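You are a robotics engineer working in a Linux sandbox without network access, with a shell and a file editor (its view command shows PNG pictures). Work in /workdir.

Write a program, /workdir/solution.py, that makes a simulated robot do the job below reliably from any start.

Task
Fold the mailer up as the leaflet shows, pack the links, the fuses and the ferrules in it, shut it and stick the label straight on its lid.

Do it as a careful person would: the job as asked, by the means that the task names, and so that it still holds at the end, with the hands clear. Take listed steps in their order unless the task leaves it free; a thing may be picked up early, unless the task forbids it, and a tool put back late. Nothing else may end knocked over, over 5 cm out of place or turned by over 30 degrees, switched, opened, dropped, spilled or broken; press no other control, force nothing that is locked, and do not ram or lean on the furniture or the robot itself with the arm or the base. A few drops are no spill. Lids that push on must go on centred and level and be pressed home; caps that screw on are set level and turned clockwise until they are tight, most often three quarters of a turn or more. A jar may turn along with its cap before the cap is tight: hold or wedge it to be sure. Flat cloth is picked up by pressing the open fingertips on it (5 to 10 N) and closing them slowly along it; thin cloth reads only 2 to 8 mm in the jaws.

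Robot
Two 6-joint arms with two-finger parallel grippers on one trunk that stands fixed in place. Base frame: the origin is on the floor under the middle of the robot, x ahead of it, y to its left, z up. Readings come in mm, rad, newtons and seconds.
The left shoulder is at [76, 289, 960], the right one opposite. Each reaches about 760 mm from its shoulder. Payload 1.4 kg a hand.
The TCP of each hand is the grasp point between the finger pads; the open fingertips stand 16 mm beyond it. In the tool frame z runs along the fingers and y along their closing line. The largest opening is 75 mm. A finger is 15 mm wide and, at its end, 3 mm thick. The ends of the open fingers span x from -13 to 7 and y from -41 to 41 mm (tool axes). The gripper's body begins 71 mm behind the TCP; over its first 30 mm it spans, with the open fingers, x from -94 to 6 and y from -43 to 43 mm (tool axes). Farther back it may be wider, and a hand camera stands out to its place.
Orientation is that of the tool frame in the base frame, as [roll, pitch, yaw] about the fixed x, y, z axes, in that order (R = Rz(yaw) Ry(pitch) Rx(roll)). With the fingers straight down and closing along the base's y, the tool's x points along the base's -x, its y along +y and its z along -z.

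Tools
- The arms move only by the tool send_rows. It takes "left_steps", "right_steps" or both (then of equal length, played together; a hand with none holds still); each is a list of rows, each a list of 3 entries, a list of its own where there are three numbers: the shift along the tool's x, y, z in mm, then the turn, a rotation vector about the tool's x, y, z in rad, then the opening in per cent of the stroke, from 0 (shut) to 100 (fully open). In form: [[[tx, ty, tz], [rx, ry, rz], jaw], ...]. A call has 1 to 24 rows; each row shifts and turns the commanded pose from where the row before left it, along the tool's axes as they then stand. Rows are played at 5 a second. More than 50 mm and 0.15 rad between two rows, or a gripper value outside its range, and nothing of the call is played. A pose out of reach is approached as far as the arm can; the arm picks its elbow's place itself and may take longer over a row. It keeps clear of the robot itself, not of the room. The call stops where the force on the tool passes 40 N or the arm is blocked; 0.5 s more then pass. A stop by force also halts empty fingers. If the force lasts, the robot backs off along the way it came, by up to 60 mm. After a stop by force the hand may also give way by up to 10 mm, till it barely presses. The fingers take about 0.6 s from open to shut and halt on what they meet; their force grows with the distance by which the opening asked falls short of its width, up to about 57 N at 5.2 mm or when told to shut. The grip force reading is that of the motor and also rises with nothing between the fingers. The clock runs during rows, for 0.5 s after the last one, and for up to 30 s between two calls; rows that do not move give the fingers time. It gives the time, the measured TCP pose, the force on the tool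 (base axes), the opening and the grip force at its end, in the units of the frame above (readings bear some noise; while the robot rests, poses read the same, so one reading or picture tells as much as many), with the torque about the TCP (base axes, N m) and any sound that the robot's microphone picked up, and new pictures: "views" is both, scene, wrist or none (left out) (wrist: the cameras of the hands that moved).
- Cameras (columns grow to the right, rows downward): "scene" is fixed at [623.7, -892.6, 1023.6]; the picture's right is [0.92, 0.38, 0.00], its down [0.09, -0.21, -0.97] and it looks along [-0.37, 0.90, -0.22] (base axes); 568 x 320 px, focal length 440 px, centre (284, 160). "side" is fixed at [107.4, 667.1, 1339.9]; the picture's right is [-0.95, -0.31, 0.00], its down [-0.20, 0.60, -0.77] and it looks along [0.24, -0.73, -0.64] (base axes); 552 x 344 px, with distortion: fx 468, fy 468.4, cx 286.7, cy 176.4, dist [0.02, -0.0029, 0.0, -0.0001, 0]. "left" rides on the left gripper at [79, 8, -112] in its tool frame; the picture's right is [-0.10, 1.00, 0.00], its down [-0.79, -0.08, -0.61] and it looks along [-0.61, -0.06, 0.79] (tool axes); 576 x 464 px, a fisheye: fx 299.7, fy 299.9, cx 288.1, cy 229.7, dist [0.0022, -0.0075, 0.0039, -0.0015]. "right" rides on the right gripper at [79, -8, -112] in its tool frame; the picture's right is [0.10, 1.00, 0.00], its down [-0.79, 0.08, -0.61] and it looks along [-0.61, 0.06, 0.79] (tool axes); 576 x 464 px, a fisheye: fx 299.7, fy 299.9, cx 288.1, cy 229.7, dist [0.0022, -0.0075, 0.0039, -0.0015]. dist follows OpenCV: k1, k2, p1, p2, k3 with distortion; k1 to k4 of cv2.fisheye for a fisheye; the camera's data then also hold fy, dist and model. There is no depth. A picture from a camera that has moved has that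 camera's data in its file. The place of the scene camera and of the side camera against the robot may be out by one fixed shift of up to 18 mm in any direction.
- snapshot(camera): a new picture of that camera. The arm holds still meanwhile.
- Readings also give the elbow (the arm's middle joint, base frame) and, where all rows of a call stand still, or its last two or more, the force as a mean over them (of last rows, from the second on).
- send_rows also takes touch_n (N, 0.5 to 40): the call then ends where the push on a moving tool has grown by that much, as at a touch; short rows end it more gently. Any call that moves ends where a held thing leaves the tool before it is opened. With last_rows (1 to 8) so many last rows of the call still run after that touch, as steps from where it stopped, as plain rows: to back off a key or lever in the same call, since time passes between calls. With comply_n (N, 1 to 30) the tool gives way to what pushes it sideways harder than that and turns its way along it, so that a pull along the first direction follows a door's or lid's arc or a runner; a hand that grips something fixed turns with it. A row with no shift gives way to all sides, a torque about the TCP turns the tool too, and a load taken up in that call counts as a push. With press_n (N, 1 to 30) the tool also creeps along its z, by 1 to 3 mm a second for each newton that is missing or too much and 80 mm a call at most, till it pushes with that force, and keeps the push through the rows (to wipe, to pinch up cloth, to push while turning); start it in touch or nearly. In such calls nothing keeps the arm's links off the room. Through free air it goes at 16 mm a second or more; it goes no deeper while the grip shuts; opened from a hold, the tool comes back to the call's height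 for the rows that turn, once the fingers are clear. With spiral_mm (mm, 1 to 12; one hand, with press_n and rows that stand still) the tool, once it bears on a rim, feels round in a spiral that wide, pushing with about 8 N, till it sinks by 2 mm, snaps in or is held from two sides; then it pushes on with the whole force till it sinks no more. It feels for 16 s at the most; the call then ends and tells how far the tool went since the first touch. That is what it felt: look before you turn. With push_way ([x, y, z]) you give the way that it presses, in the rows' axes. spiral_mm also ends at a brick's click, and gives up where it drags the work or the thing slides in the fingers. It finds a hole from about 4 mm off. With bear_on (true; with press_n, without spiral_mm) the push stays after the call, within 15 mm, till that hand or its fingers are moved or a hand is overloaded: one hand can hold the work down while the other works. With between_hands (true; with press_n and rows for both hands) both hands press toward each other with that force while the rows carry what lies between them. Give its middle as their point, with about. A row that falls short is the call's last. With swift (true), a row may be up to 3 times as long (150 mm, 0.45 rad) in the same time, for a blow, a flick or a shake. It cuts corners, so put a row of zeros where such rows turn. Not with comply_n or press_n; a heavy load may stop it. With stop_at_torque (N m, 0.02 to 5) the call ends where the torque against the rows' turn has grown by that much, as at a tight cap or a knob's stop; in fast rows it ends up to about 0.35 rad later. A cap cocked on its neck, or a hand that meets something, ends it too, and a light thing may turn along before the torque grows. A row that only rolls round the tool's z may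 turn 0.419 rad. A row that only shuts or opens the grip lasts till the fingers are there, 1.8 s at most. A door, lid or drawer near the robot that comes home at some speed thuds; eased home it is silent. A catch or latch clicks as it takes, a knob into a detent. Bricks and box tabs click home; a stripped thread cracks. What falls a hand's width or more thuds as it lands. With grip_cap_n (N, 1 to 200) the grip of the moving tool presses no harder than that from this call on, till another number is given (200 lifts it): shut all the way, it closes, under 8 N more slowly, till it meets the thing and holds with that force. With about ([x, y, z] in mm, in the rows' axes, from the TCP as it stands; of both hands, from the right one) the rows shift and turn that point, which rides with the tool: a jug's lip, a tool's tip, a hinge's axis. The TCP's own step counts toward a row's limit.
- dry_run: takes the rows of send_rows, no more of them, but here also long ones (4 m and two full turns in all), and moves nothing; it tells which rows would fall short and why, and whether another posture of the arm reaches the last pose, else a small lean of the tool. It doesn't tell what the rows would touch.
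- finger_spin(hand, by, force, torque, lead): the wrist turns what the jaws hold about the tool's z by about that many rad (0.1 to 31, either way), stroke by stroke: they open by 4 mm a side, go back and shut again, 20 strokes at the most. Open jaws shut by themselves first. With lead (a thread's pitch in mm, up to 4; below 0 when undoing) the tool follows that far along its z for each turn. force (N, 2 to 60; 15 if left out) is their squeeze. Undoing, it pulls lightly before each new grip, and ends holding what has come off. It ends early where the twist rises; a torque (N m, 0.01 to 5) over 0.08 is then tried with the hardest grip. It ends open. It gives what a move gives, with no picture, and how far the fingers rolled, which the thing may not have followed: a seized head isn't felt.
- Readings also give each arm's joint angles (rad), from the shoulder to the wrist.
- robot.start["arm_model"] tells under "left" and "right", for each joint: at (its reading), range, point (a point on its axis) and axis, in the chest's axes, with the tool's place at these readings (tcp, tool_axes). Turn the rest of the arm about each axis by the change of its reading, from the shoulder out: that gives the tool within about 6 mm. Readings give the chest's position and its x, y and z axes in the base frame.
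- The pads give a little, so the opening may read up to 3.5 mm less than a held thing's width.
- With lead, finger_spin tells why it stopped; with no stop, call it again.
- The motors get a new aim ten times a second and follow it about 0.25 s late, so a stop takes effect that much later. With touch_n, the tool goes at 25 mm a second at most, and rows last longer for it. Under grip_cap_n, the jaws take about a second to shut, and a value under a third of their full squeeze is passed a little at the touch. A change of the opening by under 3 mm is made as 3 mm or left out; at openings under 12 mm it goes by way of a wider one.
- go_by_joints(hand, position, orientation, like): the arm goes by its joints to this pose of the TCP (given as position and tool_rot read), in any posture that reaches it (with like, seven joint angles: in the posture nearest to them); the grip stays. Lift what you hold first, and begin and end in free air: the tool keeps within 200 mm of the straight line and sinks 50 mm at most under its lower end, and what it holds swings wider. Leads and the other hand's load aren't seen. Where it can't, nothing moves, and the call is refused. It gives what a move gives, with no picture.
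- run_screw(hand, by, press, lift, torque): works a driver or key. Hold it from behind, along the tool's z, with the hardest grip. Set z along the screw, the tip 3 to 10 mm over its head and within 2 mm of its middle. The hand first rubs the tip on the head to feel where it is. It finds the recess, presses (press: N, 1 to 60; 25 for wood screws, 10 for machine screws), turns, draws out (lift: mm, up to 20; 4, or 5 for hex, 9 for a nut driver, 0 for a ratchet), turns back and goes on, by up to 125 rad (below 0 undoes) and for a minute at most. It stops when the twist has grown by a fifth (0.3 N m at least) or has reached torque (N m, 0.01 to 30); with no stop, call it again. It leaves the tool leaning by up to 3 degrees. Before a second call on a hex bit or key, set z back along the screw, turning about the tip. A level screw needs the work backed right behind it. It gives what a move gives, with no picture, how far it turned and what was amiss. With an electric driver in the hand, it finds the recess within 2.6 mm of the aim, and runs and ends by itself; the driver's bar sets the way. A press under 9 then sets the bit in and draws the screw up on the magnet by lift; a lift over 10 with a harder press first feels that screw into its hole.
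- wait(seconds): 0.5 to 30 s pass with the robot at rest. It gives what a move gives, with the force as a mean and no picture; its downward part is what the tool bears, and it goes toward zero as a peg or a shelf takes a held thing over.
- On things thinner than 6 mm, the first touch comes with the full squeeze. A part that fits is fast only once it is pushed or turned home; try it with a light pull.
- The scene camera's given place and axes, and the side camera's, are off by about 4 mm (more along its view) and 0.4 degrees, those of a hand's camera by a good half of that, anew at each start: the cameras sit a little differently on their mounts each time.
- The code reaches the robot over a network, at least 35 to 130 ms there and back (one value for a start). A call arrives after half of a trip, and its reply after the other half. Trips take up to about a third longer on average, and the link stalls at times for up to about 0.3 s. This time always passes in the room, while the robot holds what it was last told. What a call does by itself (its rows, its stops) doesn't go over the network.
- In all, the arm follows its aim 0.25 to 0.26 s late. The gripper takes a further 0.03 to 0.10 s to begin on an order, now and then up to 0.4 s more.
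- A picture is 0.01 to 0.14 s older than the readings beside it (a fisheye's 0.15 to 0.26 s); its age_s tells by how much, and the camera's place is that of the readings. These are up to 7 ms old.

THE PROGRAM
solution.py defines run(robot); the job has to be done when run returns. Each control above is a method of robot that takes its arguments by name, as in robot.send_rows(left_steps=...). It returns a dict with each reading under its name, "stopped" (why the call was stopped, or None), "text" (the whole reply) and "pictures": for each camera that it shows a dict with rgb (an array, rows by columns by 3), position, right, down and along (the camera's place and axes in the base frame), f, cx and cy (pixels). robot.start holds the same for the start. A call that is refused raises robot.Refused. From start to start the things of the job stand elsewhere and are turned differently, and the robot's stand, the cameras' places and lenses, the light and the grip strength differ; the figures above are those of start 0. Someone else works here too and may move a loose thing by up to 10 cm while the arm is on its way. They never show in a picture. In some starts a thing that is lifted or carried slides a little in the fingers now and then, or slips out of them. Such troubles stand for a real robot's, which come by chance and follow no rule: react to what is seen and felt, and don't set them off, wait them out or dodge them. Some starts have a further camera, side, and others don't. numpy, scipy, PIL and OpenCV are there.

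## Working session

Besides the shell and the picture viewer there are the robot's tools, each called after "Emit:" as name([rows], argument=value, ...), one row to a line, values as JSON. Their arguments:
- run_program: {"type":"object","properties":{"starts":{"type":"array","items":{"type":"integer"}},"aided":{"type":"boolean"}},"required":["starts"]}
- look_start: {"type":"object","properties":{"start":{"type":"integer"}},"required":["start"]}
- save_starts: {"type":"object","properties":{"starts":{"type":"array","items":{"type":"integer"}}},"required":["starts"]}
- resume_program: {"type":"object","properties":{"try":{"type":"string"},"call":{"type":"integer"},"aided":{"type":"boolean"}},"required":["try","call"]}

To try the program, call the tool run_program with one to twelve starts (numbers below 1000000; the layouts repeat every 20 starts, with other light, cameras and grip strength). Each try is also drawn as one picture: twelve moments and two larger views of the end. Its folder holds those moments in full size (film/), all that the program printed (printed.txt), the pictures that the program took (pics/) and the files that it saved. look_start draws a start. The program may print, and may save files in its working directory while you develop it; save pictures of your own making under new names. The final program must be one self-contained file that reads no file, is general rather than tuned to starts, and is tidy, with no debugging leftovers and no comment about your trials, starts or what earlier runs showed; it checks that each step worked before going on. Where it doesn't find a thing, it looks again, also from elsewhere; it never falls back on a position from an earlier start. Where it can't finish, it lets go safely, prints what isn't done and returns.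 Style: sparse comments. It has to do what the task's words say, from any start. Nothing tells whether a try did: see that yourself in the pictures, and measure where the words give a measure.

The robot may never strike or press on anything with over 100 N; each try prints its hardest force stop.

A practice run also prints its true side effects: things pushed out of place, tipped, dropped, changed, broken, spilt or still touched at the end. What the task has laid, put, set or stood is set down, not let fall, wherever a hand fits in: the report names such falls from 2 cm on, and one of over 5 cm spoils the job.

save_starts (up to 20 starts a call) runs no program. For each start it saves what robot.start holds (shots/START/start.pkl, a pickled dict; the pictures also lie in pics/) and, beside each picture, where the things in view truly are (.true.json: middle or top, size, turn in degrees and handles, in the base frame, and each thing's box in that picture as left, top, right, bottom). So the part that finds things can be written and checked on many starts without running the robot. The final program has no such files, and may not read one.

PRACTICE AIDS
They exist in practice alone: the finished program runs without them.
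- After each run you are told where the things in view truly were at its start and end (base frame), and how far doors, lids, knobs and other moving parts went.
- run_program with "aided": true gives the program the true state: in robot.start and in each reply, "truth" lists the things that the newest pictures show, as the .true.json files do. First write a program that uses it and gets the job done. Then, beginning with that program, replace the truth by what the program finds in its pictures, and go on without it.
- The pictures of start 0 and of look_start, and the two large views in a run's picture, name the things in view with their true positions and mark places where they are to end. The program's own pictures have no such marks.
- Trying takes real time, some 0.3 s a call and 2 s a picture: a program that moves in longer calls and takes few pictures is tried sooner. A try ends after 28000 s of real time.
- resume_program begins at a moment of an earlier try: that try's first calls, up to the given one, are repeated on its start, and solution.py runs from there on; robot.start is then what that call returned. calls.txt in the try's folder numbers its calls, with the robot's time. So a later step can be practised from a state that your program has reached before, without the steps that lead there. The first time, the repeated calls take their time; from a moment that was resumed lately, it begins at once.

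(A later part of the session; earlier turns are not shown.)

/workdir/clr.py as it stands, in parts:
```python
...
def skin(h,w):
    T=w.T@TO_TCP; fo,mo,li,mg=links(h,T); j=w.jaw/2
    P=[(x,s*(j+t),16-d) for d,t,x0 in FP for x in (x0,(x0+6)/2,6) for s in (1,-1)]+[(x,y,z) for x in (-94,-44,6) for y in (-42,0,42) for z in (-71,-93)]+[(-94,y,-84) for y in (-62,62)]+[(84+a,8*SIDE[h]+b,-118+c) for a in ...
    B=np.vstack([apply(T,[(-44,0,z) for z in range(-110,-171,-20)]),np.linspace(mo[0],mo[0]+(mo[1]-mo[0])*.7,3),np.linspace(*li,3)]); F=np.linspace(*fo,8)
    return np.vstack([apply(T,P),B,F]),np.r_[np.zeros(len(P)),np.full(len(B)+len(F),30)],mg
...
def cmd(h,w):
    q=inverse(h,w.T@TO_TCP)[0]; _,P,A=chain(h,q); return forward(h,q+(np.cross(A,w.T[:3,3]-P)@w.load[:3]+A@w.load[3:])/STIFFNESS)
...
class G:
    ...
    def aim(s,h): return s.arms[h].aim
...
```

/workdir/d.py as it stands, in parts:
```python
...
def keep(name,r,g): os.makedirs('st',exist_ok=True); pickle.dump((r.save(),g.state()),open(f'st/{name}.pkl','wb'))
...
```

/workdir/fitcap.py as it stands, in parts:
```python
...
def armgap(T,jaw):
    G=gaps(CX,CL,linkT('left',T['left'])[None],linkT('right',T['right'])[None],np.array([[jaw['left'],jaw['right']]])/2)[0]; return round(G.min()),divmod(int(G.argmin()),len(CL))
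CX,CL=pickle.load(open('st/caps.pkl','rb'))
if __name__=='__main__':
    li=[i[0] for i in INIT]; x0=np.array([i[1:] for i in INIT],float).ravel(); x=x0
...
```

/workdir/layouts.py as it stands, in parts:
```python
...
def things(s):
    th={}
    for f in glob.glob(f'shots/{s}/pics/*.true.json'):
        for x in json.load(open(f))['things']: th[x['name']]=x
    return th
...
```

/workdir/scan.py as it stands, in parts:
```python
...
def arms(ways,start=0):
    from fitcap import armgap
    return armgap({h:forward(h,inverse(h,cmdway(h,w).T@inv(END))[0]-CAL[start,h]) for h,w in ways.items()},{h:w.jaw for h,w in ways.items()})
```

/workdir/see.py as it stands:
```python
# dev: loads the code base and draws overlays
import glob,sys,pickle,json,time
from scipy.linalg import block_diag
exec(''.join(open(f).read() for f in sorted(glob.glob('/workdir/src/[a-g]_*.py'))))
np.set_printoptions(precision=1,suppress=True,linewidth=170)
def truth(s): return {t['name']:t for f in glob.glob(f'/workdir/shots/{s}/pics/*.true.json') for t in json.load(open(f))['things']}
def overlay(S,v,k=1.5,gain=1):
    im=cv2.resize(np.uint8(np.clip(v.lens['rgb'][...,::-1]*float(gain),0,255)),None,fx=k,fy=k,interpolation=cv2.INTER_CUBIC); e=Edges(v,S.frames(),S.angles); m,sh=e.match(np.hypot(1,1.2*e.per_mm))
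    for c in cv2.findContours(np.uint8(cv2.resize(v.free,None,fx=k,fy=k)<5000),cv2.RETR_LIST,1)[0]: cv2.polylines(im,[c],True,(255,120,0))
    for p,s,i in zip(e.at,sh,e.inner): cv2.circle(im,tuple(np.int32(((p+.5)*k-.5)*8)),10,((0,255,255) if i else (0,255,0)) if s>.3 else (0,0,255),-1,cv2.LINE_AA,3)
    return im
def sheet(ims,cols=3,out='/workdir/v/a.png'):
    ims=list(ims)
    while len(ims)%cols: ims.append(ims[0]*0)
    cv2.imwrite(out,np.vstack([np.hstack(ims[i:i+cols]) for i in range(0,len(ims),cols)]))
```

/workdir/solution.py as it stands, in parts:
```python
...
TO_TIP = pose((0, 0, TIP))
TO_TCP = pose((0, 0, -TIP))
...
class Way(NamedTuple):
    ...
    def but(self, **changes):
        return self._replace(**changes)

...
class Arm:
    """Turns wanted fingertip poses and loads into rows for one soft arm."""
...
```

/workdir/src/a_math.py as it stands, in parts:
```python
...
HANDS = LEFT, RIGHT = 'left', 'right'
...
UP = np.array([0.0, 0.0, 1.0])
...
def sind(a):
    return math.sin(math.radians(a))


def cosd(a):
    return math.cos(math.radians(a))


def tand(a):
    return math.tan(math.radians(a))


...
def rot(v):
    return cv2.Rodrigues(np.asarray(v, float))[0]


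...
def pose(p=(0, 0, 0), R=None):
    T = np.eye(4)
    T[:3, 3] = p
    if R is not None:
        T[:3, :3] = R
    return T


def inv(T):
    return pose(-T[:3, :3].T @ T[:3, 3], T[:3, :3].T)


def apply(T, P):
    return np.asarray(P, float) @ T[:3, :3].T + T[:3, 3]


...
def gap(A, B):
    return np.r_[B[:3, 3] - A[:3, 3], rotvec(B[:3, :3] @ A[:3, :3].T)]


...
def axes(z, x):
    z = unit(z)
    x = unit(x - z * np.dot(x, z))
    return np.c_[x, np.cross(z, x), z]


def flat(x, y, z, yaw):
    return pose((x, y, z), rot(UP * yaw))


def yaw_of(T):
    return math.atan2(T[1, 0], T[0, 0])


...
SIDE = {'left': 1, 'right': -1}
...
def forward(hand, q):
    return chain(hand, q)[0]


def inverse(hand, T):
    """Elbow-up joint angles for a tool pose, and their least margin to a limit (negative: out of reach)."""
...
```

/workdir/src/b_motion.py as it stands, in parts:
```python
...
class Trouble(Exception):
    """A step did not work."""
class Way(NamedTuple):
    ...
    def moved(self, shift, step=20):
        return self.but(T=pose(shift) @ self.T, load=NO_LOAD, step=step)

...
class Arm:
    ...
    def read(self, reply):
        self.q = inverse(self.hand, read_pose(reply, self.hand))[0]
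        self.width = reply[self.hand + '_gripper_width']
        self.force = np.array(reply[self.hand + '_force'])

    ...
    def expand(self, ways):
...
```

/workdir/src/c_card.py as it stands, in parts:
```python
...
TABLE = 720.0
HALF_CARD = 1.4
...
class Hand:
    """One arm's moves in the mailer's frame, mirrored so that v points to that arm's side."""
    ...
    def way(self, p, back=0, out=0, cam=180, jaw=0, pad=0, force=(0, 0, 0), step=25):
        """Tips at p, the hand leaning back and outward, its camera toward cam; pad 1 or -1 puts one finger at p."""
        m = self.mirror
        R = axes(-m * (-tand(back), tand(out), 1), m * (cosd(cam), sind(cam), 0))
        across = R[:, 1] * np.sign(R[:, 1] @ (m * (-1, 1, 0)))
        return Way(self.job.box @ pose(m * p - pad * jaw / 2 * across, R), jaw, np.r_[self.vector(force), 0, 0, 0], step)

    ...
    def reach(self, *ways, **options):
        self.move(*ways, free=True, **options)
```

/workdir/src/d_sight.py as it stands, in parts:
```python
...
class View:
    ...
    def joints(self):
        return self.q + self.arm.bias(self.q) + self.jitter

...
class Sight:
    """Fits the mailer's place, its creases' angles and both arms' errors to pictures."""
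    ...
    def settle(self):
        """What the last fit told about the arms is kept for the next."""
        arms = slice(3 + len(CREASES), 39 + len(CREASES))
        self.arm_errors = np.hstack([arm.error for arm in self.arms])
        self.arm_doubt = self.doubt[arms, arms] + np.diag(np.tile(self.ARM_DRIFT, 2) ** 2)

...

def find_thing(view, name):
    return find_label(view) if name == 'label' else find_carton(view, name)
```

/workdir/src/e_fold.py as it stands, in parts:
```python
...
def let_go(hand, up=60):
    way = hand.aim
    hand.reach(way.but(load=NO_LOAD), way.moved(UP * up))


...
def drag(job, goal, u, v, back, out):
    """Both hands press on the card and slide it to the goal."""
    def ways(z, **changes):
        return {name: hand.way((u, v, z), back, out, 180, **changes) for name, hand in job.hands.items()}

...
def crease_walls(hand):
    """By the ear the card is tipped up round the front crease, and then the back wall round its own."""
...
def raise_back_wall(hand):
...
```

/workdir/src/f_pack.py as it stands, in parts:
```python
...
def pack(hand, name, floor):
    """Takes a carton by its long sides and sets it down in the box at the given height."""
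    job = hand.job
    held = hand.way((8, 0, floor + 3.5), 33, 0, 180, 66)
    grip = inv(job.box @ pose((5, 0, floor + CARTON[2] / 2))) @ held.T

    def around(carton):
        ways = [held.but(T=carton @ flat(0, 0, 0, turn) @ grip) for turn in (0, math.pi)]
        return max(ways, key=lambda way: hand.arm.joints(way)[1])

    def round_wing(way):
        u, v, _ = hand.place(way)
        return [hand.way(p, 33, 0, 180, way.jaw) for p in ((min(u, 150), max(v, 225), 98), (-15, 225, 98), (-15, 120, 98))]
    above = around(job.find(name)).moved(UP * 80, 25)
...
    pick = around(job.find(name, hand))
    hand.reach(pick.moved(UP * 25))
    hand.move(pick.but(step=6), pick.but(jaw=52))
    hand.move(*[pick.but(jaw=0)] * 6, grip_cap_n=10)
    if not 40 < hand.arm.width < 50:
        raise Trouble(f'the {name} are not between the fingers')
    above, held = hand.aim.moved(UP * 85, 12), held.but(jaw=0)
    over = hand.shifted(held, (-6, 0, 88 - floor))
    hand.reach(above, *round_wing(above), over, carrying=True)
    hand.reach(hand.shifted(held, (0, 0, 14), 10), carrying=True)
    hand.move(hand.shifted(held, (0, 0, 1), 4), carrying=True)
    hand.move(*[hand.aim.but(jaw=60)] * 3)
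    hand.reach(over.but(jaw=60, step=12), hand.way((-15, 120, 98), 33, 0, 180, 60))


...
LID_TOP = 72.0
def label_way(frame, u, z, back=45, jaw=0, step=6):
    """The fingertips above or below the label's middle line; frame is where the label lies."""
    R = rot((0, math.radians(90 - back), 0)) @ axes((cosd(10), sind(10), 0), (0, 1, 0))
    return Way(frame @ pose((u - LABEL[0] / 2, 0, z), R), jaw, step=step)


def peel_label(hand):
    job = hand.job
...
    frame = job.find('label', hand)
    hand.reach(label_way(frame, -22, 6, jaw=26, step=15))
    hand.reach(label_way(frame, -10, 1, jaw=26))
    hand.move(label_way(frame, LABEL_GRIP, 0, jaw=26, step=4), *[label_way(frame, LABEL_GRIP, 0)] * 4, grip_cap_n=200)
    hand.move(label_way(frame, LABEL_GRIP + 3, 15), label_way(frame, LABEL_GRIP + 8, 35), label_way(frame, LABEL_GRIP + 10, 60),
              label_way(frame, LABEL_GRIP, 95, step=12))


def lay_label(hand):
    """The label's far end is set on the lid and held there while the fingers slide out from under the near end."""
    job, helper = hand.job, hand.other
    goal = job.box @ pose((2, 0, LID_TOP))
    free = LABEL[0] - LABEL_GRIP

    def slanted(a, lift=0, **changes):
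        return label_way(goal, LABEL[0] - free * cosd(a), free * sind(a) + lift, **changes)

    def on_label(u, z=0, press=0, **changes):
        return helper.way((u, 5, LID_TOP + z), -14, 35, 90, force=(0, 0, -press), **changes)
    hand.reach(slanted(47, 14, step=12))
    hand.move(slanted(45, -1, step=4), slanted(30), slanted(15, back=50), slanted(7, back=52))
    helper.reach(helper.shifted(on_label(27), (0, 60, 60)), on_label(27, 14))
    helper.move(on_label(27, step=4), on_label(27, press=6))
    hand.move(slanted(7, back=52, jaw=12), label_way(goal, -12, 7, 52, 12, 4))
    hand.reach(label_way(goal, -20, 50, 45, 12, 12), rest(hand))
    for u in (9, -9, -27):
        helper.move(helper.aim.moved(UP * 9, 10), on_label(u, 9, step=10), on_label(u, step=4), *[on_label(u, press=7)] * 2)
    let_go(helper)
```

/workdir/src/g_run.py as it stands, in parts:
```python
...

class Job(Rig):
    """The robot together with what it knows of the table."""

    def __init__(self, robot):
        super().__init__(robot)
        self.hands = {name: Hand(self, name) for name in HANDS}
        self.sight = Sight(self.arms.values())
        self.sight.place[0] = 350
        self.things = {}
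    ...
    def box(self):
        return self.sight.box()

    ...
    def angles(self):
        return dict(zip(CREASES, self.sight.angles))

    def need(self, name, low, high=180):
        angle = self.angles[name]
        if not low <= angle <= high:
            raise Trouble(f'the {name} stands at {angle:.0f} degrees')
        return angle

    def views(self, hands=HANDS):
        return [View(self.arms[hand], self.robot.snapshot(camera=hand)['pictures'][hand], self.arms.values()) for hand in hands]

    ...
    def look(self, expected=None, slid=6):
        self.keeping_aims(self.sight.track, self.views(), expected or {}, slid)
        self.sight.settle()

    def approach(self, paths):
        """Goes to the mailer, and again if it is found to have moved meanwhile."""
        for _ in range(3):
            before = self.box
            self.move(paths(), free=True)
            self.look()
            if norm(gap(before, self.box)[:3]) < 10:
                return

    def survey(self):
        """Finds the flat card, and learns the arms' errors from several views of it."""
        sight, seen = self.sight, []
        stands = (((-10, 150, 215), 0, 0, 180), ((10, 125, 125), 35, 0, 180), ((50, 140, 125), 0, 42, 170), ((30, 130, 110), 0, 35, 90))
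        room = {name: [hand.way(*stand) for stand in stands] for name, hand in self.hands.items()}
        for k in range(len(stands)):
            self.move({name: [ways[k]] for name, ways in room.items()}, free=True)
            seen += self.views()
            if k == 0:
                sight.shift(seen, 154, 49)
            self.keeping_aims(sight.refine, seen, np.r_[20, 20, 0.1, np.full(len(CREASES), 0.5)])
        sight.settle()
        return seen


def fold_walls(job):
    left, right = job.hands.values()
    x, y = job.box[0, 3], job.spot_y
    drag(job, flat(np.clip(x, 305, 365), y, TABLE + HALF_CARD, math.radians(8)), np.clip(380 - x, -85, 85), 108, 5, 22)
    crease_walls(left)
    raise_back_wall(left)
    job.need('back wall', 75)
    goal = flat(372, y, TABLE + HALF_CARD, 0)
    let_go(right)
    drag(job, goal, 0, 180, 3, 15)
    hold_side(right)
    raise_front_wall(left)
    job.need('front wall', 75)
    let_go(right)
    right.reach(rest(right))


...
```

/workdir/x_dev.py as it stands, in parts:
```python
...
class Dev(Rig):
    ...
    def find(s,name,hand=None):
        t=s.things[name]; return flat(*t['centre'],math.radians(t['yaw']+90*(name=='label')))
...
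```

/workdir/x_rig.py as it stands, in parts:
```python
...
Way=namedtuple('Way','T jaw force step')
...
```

```bash
cd /workdir && python3 - <<'E'
p='/workdir/src/g_run.py'; s=open(p).read()
s=s.replace("""        sight.settle()
        return seen
""","""        sight.settle()
        for name in THINGS:
            place, score = max((find_thing(view, name) for view in seen), key=lambda found: found[1])
            self.things[name] = place if score > THINGS[name] else self.search(name)

    def spot(self, name, hand):
        place, score = find_thing(self.views([hand.name])[0], name)
        return place if score > THINGS[name] else None

    def search(self, name):
        \"\"\"Looks for a thing from several places above its side of the table.\"\"\"
        hand = self.hands[LEFT if name == 'label' else RIGHT]
        for x, y in ((370, 300), (450, 260), (400, 400), (310, 220)):
            hand.reach(Way(pose((x, y * SIDE[hand.name], 930), axes((0.1, 0, -1), (-1, 0, 0))), 0))
            place = self.spot(name, hand)
            if place is not None:
                return place
        raise Trouble(f'found no {name}')

    def fetch(self, name, hand, ways):
        \"\"\"Goes to a thing until it is seen to lie where the hand is aimed.\"\"\"
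        for _ in range(4):
            before = self.things[name]
            hand.reach(*ways(before))
            place = self.spot(name, hand)
            self.things[name] = self.search(name) if place is None else place
            if place is not None and norm(gap(before, place)[:3]) < 14:
                return place
        raise Trouble(f'could not get to the {name}')

    def choose_spot(self):
        \"\"\"How far left to work, so that the card clears the cartons' board and the hand clears the label feeder.\"\"\"
        def room(y):
            card = apply(flat(self.near_x(), y, 0, math.radians(8)), EDGE_AT)
            cartons = [np.maximum(abs(apply(inv(self.things[name]), card)[:, :2]) - (58, 40), 0) for name in COLOURS]
            board = min(norm(beyond, axis=1).min() for beyond in cartons)
            return min(board - 10, self.things['label'][1, 3] - y - 325, 0) - 0.05 * abs(y)
        return max(range(-80, 61, 4), key=room)

    def near_x(self):
        return np.clip(self.box[0, 3], 305, 365)
""")
s=s.replace("class Job(Rig):","THINGS = {'links': 0.72, 'fuses': 0.72, 'ferrules': 0.72, 'label': 0.52}\n\n\nclass Job(Rig):")
s=s.replace("job.box[0, 3], job.spot_y","job.box[0, 3], job.choose_spot()").replace("flat(np.clip(x, 305, 365), y,","flat(job.near_x(), y,")
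s=s.replace("""    crease_walls(left)
    raise_back_wall(left)
    job.need('back wall', 75)
    goal = flat(372, y, TABLE + HALF_CARD, 0)
    let_go(right)
    drag(job, goal, 0, 180, 3, 15)
""","""    crease_walls(left)
    raise_back_wall(left)
    job.need('back wall', 75)
    let_go(right)
    drag(job, flat(372, y, TABLE + HALF_CARD, 0), 0, 180, 3, 15)
""")
s+='''

def whole(job):
    job.survey()
    for step in (fold_walls, fold_sides, pack_all, shut, stick_label):
        step(job)
'''
open(p,'w').write(s)
p='/workdir/src/f_pack.py'; s=open(p).read()
s=s.replace("""    above = around(job.find(name)).moved(UP * 80, 25)
    hand.reach(*round_wing(above)[1::-1], above)
    pick = around(job.find(name, hand))
""","""    hand.reach(*round_wing(around(job.things[name]))[1::-1])
    pick = around(job.fetch(name, hand, lambda carton: [around(carton).moved(UP * 80, 25)]))
""")
s=s.replace("""    hand.reach(label_way(job.find('label'), -40, 70, jaw=30, step=25))
    frame = job.find('label', hand)
""","""    frame = job.fetch('label', hand, lambda label: [label_way(label, -35, 60, jaw=30, step=25)])
""").replace("job.box @ pose((2, 0, LID_TOP))","job.box @ pose((1, -20, LID_TOP))").replace("helper.way((u, 5, LID_TOP + z)","helper.way((u, 24, LID_TOP + z)")
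open(p,'w').write(s)
E
cat > dry.py <<'E'
# dry.py [starts]: whole job on a fake robot; worst clearances per step against feeder, cartons, leaflet, slab, arms, joints
from see import *
import clr
from fitcap import armgap
STEPS='survey drag take_ear crease_walls raise_back_wall raise_front_wall grip_front_wall fold_ear trim_back_wall stand_side roll_side latch_side pack grip_lid fold_tuck fold_wing shut_lid peel_label lay_label'.split()
class Fake(Job):
    def __init__(s,k):
        st=pickle.load(open(f'shots/{k}/start.pkl','rb')); s.arms={h:Arm(h,st) for h in HANDS}; s.hands={h:Hand(s,h) for h in HANDS}; s.sight=Sight(s.arms.values()); s.sight.place[0]=350
        T=s.T=truth(k); s.things={n:flat(*T[n]['centre'],math.radians((T[n]['yaw']+90*(n=='label')+90)%180-90)) for n in THINGS}; s.worst={}; s.rows=0; s.last=None
        s.m=np.r_[T['mailer']['centre'][:2],math.radians(T['mailer']['yaw']+90)]
    heard=property(lambda s:'click',lambda s,v:0)
    def wait(s,t): s.rows+=t*5
    def survey(s):
        s.views=lambda *a:[]; s.sight.shift=lambda *a:setattr(s.sight,'place',s.m.copy()); s.sight.refine=s.sight.settle=lambda *a:0; keep=dict(s.things)
        globals()['find_thing']=lambda v,n:(keep[n],1); s.views=lambda *a:[0]; Job.survey(s)
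    def look(s,expected=None,slid=6,**k):
        for n,a in (expected or {}).items(): s.sight.angles[CREASES.index(n)]=a
        if slid==25: g=sys._getframe(1).f_locals['goal']; s.sight.place=np.r_[g[:2,3],yaw_of(g)]
    def move(s,paths,*a,**k):
        f=sys._getframe(1); names=[]
        while f: names.append(f.f_code.co_name); f=f.f_back
        step=next((n for n in names if n in STEPS),names[2]); plan={h:s.arms[h].expand(w) for h,w in paths.items()}; n=max(map(len,plan.values())); s.rows+=n+3
        for i in range(n):
            for h,W in plan.items(): a=s.arms[h]; a.aim=W[min(i,len(W)-1)]; a.q=a.joints(a.aim)[0]; a.width=46 if step=='pack' else a.aim.jaw
            if i%2 and i<n-1: continue
            o={}
            for h in plan:
                w=s.arms[h].aim; Q,rad,mg=clr.skin(h,w); H=h[0].upper(); Qc,_,_=clr.skin(h,w.but(T=clr.cmd(h,w)@TO_TIP))
                o[H+'joint']=mg*200; o[H+'slab']=(clr.box(Qc,(72,0,825),(100,400,35))-rad)[:-8].min()-5
                o[H+'feeder']=(clr.box(apply(inv(s.things['label']),Q),(45,0,-38),(60,59,37.5))-rad)[18*(step=='peel_label'):].min()
                if step!='pack': o[H+'carton']=min((clr.box(apply(inv(s.things[n]),Q),(0,0,-4),(45,30,12))-rad).min() for n in COLOURS)
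                foot=max(s.m[0]+360,598); o[H+'leaf']=np.where(abs(Q[:,1]-s.m[1])<260,(foot-Q[:,0])*cosd(29)+(Q[:,2]-720)*sind(29)-rad,99).min()
            o['arms']=armgap({h:clr.cmd(h,a.aim) for h,a in s.arms.items()},{h:a.aim.jaw for h,a in s.arms.items()})[0]-10
            for kk,v in o.items(): s.worst[step,kk]=min(s.worst.get((step,kk),99),v)
if __name__=='__main__':
    R={}
    for k in map(int,sys.argv[1:] or range(20)):
        g=Fake(k); whole(g)
        for key,v in g.worst.items():
            if v<8: R.setdefault(key,[]).append((round(v),k))
    print('seconds',g.rows/5)
    for key,v in R.items(): v.sort(); print(*key,len(v),' '.join(f'{a}@{b}' for a,b in v[:5]))
E
sed -i 's/\[a-f\]_/[a-c]_/' clr.py; time ./r dry.py
```

```text
Traceback (most recent call last):
  File "/workdir/dry.py", line 38, in <module>
    g=Fake(k); whole(g)
               ~~~~~^^^
  File "<string>", line 1499, in whole
  File "/workdir/dry.py", line 15, in survey
    globals()['find_thing']=lambda v,n:(keep[n],1); s.views=lambda *a:[0]; Job.survey(s)
                                                                           ~~~~~~~~~~^^^
  File "<string>", line 1403, in survey
  File "<string>", line 1403, in <genexpr>
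  File "<string>", line 822, in find_thing
  File "<string>", line 808, in find_carton
  File "<string>", line 802, in colour_tone
AttributeError: 'int' object has no attribute 'rgb'

real	0m0.736s
user	0m0.752s
sys	0m0.100s
```

```bash
cd /workdir && sed -i "s/globals()\['find_thing'\]=/sys.modules['see'].find_thing=/" dry.py && time ./r dry.py; wc -l src/*.py
```

```text
seconds 631.2
drag Lslab 13 -31@19 -12@0 -12@2 -12@3 -12@8
drag Rslab 3 -5@3 -3@2 7@0
crease_walls Lslab 9 -1@0 -1@1 -1@2 -1@3 -1@6
raise_front_wall Lslab 20 -3@0 -3@1 -3@2 -3@3 -3@4
fold_ear Rslab 20 1@0 1@1 1@2 1@3 1@4
fold_ear Rcarton 4 -1@19 2@6 7@3 8@0
stand_side Lfeeder 13 -12@2 -7@15 -5@0 -5@1 -5@13
fold_ear Lslab 20 1@0 1@1 1@2 1@3 1@4
fold_ear Lfeeder 4 4@1 6@2 7@0 7@10
peel_label Ljoint 7 -15@10 -15@11 -13@3 -8@19 2@1
lay_label arms 20 -8@2 -8@9 -8@15 -7@0 -7@1
raise_back_wall Lfeeder 4 2@9 3@7 4@15 6@2
crease_walls Rcarton 2 -3@17 8@8
let_go Rcarton 2 -2@17 8@8
pack Rjoint 1 -63@17
  149 src/a_math.py
  164 src/b_motion.py
  115 src/c_card.py
  394 src/d_sight.py
  335 src/e_fold.py
  177 src/f_pack.py
  167 src/g_run.py
 1501 total
real	0m48.720s
user	0m48.777s
sys	0m0.076s
```

```bash
cd /workdir && cat > /tmp/p1.py <<'E'
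from see import *
from x_cal import CAL
for (s,h),o in CAL.items():
    for b,out,cam in ((2,0,90),(45,45,90)):
        T=pose((270,30*SIDE[h],740),axes((0,-tand(out)*SIDE[h],-1),(0,SIDE[h],0)))@TO_TCP; q=inverse(h,T)[0]; print(s,h,(T@pose((0,0,-90)))[:3,3]-(forward(h,q-o)@pose((0,0,-90)))[:3,3],end=' ')
    print()
for s in (8,17):
  for n in COLOURS:
    t=truth(s)[n]; C=flat(*t['centre'],math.radians(t['yaw'])); print(s,n,t['centre'][:2],end=' ')
    for lean in (33,25):
      for tilt in (0,8,14):
        m=[]
        for turn in (0,math.pi):
            T=C@flat(0,0,0,turn)@pose((3,0,-4),axes((tand(lean),0,-1),(-1,0,0))); T[:3,:3]=rot((0,-math.radians(tilt),0))@T[:3,:3]; m.append(min(inverse(RIGHT,pose((0,0,z))@T@TO_TCP)[1] for z in (0,85)))
        print(lean,tilt,np.round(m,2).tolist(),end=' ')
    print()
for s in (10,11,3,19):
    t=truth(s)['label']; F=flat(*t['centre'],0); print(s,t['centre'][:2],[[round(inverse(LEFT,label_way(F,u,z,b).T@TO_TCP)[1],2) for u,z in ((-35,60),(-22,6),(-10,1),(12,0),(12,95))] for b in (45,40)])
E
cat > x_cal.py <<'E'
CAL={(5, 'left'): [-0.0316, 0.0394, -0.0487, 0.0764, -0.0246, 0.0254], (5, 'right'): [-0.0056, -0.0014, 0.015, -0.0087, 0.0009, 0.0071], (16, 'left'): [0.0022, 0.0198, -0.0296, 0.0491, 0.0488, -0.0018], (16, 'right'): [-0.0058, -0.0256, 0.0434, -0.0517, -0.0282, -0.0335],(3,'left'):[-0.0273,0.0288,-0.0332,0.0469,-0.0237,-0.0768],(3,'right'):[-0.0322,0.0427,-0.0512,0.0802,-0.0159,0.0328]}
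E
./r /tmp/p1.py | sed 's/np.float64//g' | tr -s ' '
```

```text
5 left [ 5.7 5.9 -3.3] 5 left [ 5. 4.1 -7.3] 
5 right [-0.5 -3.9 -2.2] 5 right [-2.4 -3.9 -1.4] 
16 left [2.4 1.9 1. ] 16 left [ 3.5 1.4 -4.4] 
16 right [-0.4 -2.6 -1. ] 16 right [-3. -2.9 3.5] 
3 left [ 9.4 4.5 -3. ] 3 left [ 8.6 3.3 -4.9] 
3 right [ 6. -6.5 -3.7] 3 right [ 5.3 -4.7 -8.2] 
8 links [514.0, -378.0] 33 0 [0.41, 0.26] 33 8 [0.41, 0.24] 33 14 [0.42, 0.22] 25 0 [0.45, 0.34] 25 8 [0.48, 0.32] 25 14 [0.49, 0.31] 
8 fuses [436.0, -370.0] 33 0 [0.4, 0.21] 33 8 [0.4, 0.18] 33 14 [0.4, 0.16] 25 0 [0.48, 0.3] 25 8 [0.48, 0.28] 25 14 [0.49, 0.27] 
8 ferrules [358.0, -362.0] 33 0 [0.38, 0.15] 33 8 [0.38, 0.1] 33 14 [0.38, 0.07] 25 0 [0.47, 0.26] 25 8 [0.48, 0.22] 25 14 [0.49, 0.2] 
17 links [594.0, -335.0] 33 0 [-0.33, -0.38] 33 8 [0.2, 0.15] 33 14 [0.37, 0.33] 25 0 [-0.28, -0.31] 25 8 [0.26, 0.23] 25 14 [0.43, 0.39] 
17 fuses [517.0, -331.0] 33 0 [0.35, 0.32] 33 8 [0.35, 0.3] 33 14 [0.35, 0.29] 25 0 [0.42, 0.39] 25 8 [0.42, 0.38] 25 14 [0.42, 0.38] 
17 ferrules [439.0, -327.0] 33 0 [0.33, 0.28] 33 8 [0.32, 0.26] 33 14 [0.31, 0.25] 25 0 [0.41, 0.37] 25 8 [0.41, 0.36] 25 14 [0.41, 0.35] 
10 [377.0, 363.0] [[(0.01), (-0.07), (-0.03), (0.06), (0.23)], [(0.09), (0.0), (0.04), (0.13), (0.32)]]
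11 [378.0, 376.0] [[(0.0), (-0.07), (-0.03), (0.06), (0.23)], [(0.09), (0.0), (0.04), (0.13), (0.32)]]
3 [377.0, 401.0] [[(0.0), (-0.07), (-0.03), (0.06), (0.23)], [(0.09), (0.0), (0.04), (0.13), (0.32)]]
19 [385.0, 390.0] [[(0.02), (-0.05), (-0.0), (0.08), (0.25)], [(0.11), (0.03), (0.07), (0.15), (0.34)]]
```

```bash
cd /workdir && wc -l src/*.py && cat src/a_math.py src/b_motion.py
```

```text
  149 src/a_math.py
  164 src/b_motion.py
  115 src/c_card.py
  394 src/d_sight.py
  335 src/e_fold.py
  177 src/f_pack.py
  167 src/g_run.py
 1501 total
import math
import re
from typing import NamedTuple

import cv2
import numpy as np
from numpy.linalg import norm
from scipy.linalg import block_diag
from scipy.ndimage import map_coordinates
from scipy.spatial.transform import Rotation

HANDS = LEFT, RIGHT = 'left', 'right'
OTHER = {LEFT: RIGHT, RIGHT: LEFT}
UP = np.array([0.0, 0.0, 1.0])
TIP = 16.0


# ---------------------------------------------------------------- geometry

def sind(a):
    return math.sin(math.radians(a))


def cosd(a):
    return math.cos(math.radians(a))


def tand(a):
    return math.tan(math.radians(a))


def atand(t):
    return math.degrees(math.atan(t))


def unit(v):
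    v = np.asarray(v, float)
    return v / norm(v)


def rot(v):
    return cv2.Rodrigues(np.asarray(v, float))[0]


def rotvec(R):
    return Rotation.from_matrix(R).as_rotvec()


def pose(p=(0, 0, 0), R=None):
    T = np.eye(4)
    T[:3, 3] = p
    if R is not None:
        T[:3, :3] = R
    return T


def inv(T):
    return pose(-T[:3, :3].T @ T[:3, 3], T[:3, :3].T)


def apply(T, P):
    return np.asarray(P, float) @ T[:3, :3].T + T[:3, 3]


def screw(point, axis, angle):
    R = rot(np.asarray(axis, float) * angle)
    return pose(point - R @ point, R)


def twist(x):
    return pose(x[:3], rot(x[3:6]))


def gap(A, B):
    return np.r_[B[:3, 3] - A[:3, 3], rotvec(B[:3, :3] @ A[:3, :3].T)]


def blend(A, B, s):
    d = gap(A, B) * s
    return pose(A[:3, 3] + d[:3], rot(d[3:]) @ A[:3, :3])


def axes(z, x):
    z = unit(z)
    x = unit(x - z * np.dot(x, z))
    return np.c_[x, np.cross(z, x), z]


def flat(x, y, z, yaw):
    return pose((x, y, z), rot(UP * yaw))


def yaw_of(T):
    return math.atan2(T[1, 0], T[0, 0])


def wrap(a):
    return (a + math.pi) % (2 * math.pi) - math.pi


# -------------------------------------------------------------- kinematics

SIDE = {'left': 1, 'right': -1}
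JOINT_AT = np.array([[60, 0, 919.1], [80, 0, 960], [80, 0, 1224], [325, 0, 1284], [399, 0, 1323.5], [434.3, 0, 1284]])
JOINT_ZERO = np.array([0, 0, math.pi / 2, 0, math.pi / 2, 0])
JOINT_LOW = np.array([-2.583, -1.535, 0.035, -1.535, 0.035, -2.059])
JOINT_HIGH = np.array([3.019, 2.059, 3.054, 1.535, 3.106, 2.059])
TOOL_ZERO = pose((565.3, 0, 1240), axes((1, 0, 0), (0, 0, -1)))
UPPER, FORE, FORE_TILT = 264.0, math.hypot(245, 60), math.atan2(60, 245)


def chain(hand, q):
    """The tool's pose, and each joint's point and axis, at joint angles q."""
    s = SIDE[hand]
    ways = np.array([[0, 0, -s], [0, 1, 0], [0, 1, 0], [0, 1, 0], [0, 0, s], [-s, 0, 0]], float)
    T = pose((0, 300 * s, 0))
    points, turned = [], []
    for at, way, angle in zip(JOINT_AT, ways, q - JOINT_ZERO):
        points.append(apply(T, at))
        turned.append(T[:3, :3] @ way)
        T = T @ screw(at, way, angle)
    return T @ TOOL_ZERO, np.array(points), np.array(turned)


def forward(hand, q):
    return chain(hand, q)[0]


def inverse(hand, T):
    """Elbow-up joint angles for a tool pose, and their least margin to a limit (negative: out of reach)."""
    s = SIDE[hand]
    w = apply(T, (-44, 0, -166.3)) - (60, 300 * s, 960)
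    heading = math.atan2(w[1], w[0])
    R = rot(-UP * heading) @ T[:3, :3]
    z = R[:, 2]
    pitch = math.atan2(-z[2], z[0])
    pitch += 2 * math.pi * (pitch < -2)
    swing = math.asin(np.clip(z[1], -1, 1))
    x = rot(-UP * swing) @ rot((0, -pitch, 0)) @ R[:, 0]
    roll = math.atan2(x[1], -x[2])
    r = math.hypot(w[0], w[1]) - 20 - 74 * math.cos(pitch)
    h = w[2] + 74 * math.sin(pitch)
    c = (r * r + h * h - UPPER ** 2 - FORE ** 2) / (2 * UPPER * FORE)
    bend = math.acos(np.clip(c, -1, 1))
    lean = math.atan2(r, h) - math.atan2(FORE * math.sin(bend), UPPER + FORE * math.cos(bend))
    elbow = bend + FORE_TILT
    q = np.array([-s * heading, lean, elbow, pitch - lean - elbow + math.pi / 2, math.pi / 2 + s * swing, -s * roll])
    margin = min((q - JOINT_LOW).min(), (JOINT_HIGH - q).min(), (0.97 - c) * 2)
    return q, margin


# ------------------------------------------------------------------ motion

FRICTION = np.array([3, 12, 7, 5, 7, 5.5]) * 1e-3
BACKLASH = np.array([3.5, 1.5, 2, 2, 2, 7]) * 1e-3
JOINT_MIDDLE = np.array([0.5, 0.4, 1.7, 1.0, 1.4, 0.0])
STIFFNESS = np.array([80, 80, 80, 10, 10, 10]) * 1e3
TO_TIP = pose((0, 0, TIP))
TO_TCP = pose((0, 0, -TIP))
NO_LOAD = np.zeros(6)


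class Trouble(Exception):
    """A step did not work."""


class Way(NamedTuple):
    """Fingertip pose, opening, force and torque to exert there, and mm per row on the way to it."""
    T: np.ndarray
    jaw: float
    load: np.ndarray = NO_LOAD
    step: float = 25

    def but(self, **changes):
        return self._replace(**changes)

    def pushing(self, force, at=(0, 0, 0)):
        return self.but(load=self.load + np.r_[force, np.cross(self.T[:3, :3] @ at, force)])

    def moved(self, shift, step=20):
        return self.but(T=pose(shift) @ self.T, load=NO_LOAD, step=step)

    def drawn_back(self, by, step=15):
        return self.moved(-by * self.T[:3, 2], step)


def read_pose(reply, hand):
    return pose(reply[hand + '_position'], Rotation.from_euler('xyz', reply[hand + '_tool_rot']).as_matrix())


def camera_pose(picture):
    return pose(picture['position'], axes(picture['along'], picture['right']))


class Arm:
    """Turns wanted fingertip poses and loads into rows for one soft arm."""

    def __init__(self, hand, reply):
        self.hand = hand
        self.error = np.zeros(18)
        self.white = None
        self.trim = np.zeros(6)
        self.drag = np.zeros(6)
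        self.read(reply)
        self.command = read_pose(reply, hand)
        self.mount = inv(self.command) @ camera_pose(reply['pictures'][hand])
        self.aim = Way(self.tip(), 75.0)

    def read(self, reply):
        self.q = inverse(self.hand, read_pose(reply, self.hand))[0]
        self.width = reply[self.hand + '_gripper_width']
        self.force = np.array(reply[self.hand + '_force'])

    def bias(self, q):
        """True less read joint angles; error holds their offsets and slopes, then the camera's misplacement."""
        return self.error[:6] + self.error[6:12] * (q - JOINT_MIDDLE)

    def slack(self):
        return BACKLASH * self.drag / FRICTION

    def tip(self):
        return forward(self.hand, self.q + self.bias(self.q) - self.slack()) @ TO_TIP

    def joints(self, way):
        return inverse(self.hand, way.T @ TO_TCP)

    def expand(self, ways):
        out, a = [], self.aim
        for b in ways:
            d, load = gap(a.T, b.T), b.load - a.load
            n = 1 + int(max(norm(d[:3]) / b.step, norm(d[3:]) / 0.105, abs(b.jaw - a.jaw) / 20,
                            norm(load[:3]) / 3, norm(load[3:]) / 300))
            out += [Way(blend(a.T, b.T, s), a.jaw + (b.jaw - a.jaw) * s, a.load + load * s, b.step)
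                    for s in np.arange(1, n + 1) / n]
            a = b
        return out

    def rows(self, ways):
        rows, last = [], self.joints(self.aim)[0]
        for way in ways:
            q = self.joints(way)[0]
            self.drag = np.clip(self.drag + 4 * (q - last), -FRICTION, FRICTION)
            last = q
            _, points, turns = chain(self.hand, q)
            torque = np.cross(turns, way.T[:3, 3] - points) @ way.load[:3] + turns @ way.load[3:]
            q = q - self.bias(q) + self.slack() + self.trim + self.drag + torque / STIFFNESS
            E = inv(self.command) @ forward(self.hand, q)
            x = np.r_[E[:3, 3], rotvec(E[:3, :3])]
            x /= max(1, norm(x[:3]) / 49, norm(x[3:]) / 0.148)
            self.command = self.command @ twist(x)
            rows.append([x[:3].tolist(), x[3:].tolist(), float(np.clip(way.jaw / 0.75, 0, 100))])
        return rows

    def learn_sag(self):
        self.trim += 0.7 * np.clip(self.joints(self.aim)[0] - self.bias(self.q) + self.slack() - self.q, -0.06, 0.06)

    def restart(self):
        """After a stop the command is the measured pose, and the arm has sagged from it."""
        self.command = forward(self.hand, self.q + self.trim * (self.aim.load[2] > -5))
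        self.aim = Way(self.tip(), self.aim.jaw)


class Rig:
    """Both arms and the newest readings."""

    def __init__(self, robot):
        self.robot = robot
        self.arms = {hand: Arm(hand, robot.start) for hand in HANDS}
        self.heard = ''
        self.take(robot.start)

    def take(self, reply):
        for arm in self.arms.values():
            arm.read(reply)
        self.heard += ' '.join(re.findall(r'heard.*', reply.get('text', '')))
        return reply

    def aim(self, hand):
        return self.arms[hand].aim

    def wait(self, seconds):
        self.take(self.robot.wait(seconds=seconds))

    def move(self, paths, free=False, carrying=False, **options):
        """Plays each hand's ways; free tells that they end in free air."""
        plan = {hand: self.arms[hand].expand(ways) for hand, ways in paths.items()}
        count = max(map(len, plan.values()))
        plan = {hand: ways + ways[-1:] * (count - len(ways)) for hand, ways in plan.items()}
        for first in range(0, count, 24):
            rows = {hand + '_steps': self.arms[hand].rows(ways[first:first + 24]) for hand, ways in plan.items()}
            reply = self.take(self.robot.send_rows(**rows, views='none', **options))
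            why = reply['stopped'] or ''.join(re.findall(r'\w+ hand out of reach.*', reply['text'])[:1])
            row = re.search(r'row (\d+)', why)
            done = min(count, first + (int(row.group(1)) if row else 24))
            for hand, ways in plan.items():
                self.arms[hand].aim = ways[done - 1]
            if why:
                self.after_stop(why, plan, carrying)
                return self.move({hand: ways[done - 1:] for hand, ways in plan.items()}, free, **options)
        if free:
            for hand in plan:
                self.arms[hand].learn_sag()

    def after_stop(self, why, moving, carrying):
        """Springy card that slips between the jaws stops a call too; then the holding hand presses anew."""
        loads = {hand: arm.aim.load for hand, arm in self.arms.items()}
        for arm in self.arms.values():
            arm.restart()
        if carrying or 'held thing' not in why:
            raise Trouble(why)
        for hand in HANDS:
            if hand not in moving and loads[hand].any():
                self.move({hand: [self.aim(hand).but(load=loads[hand])]})
```

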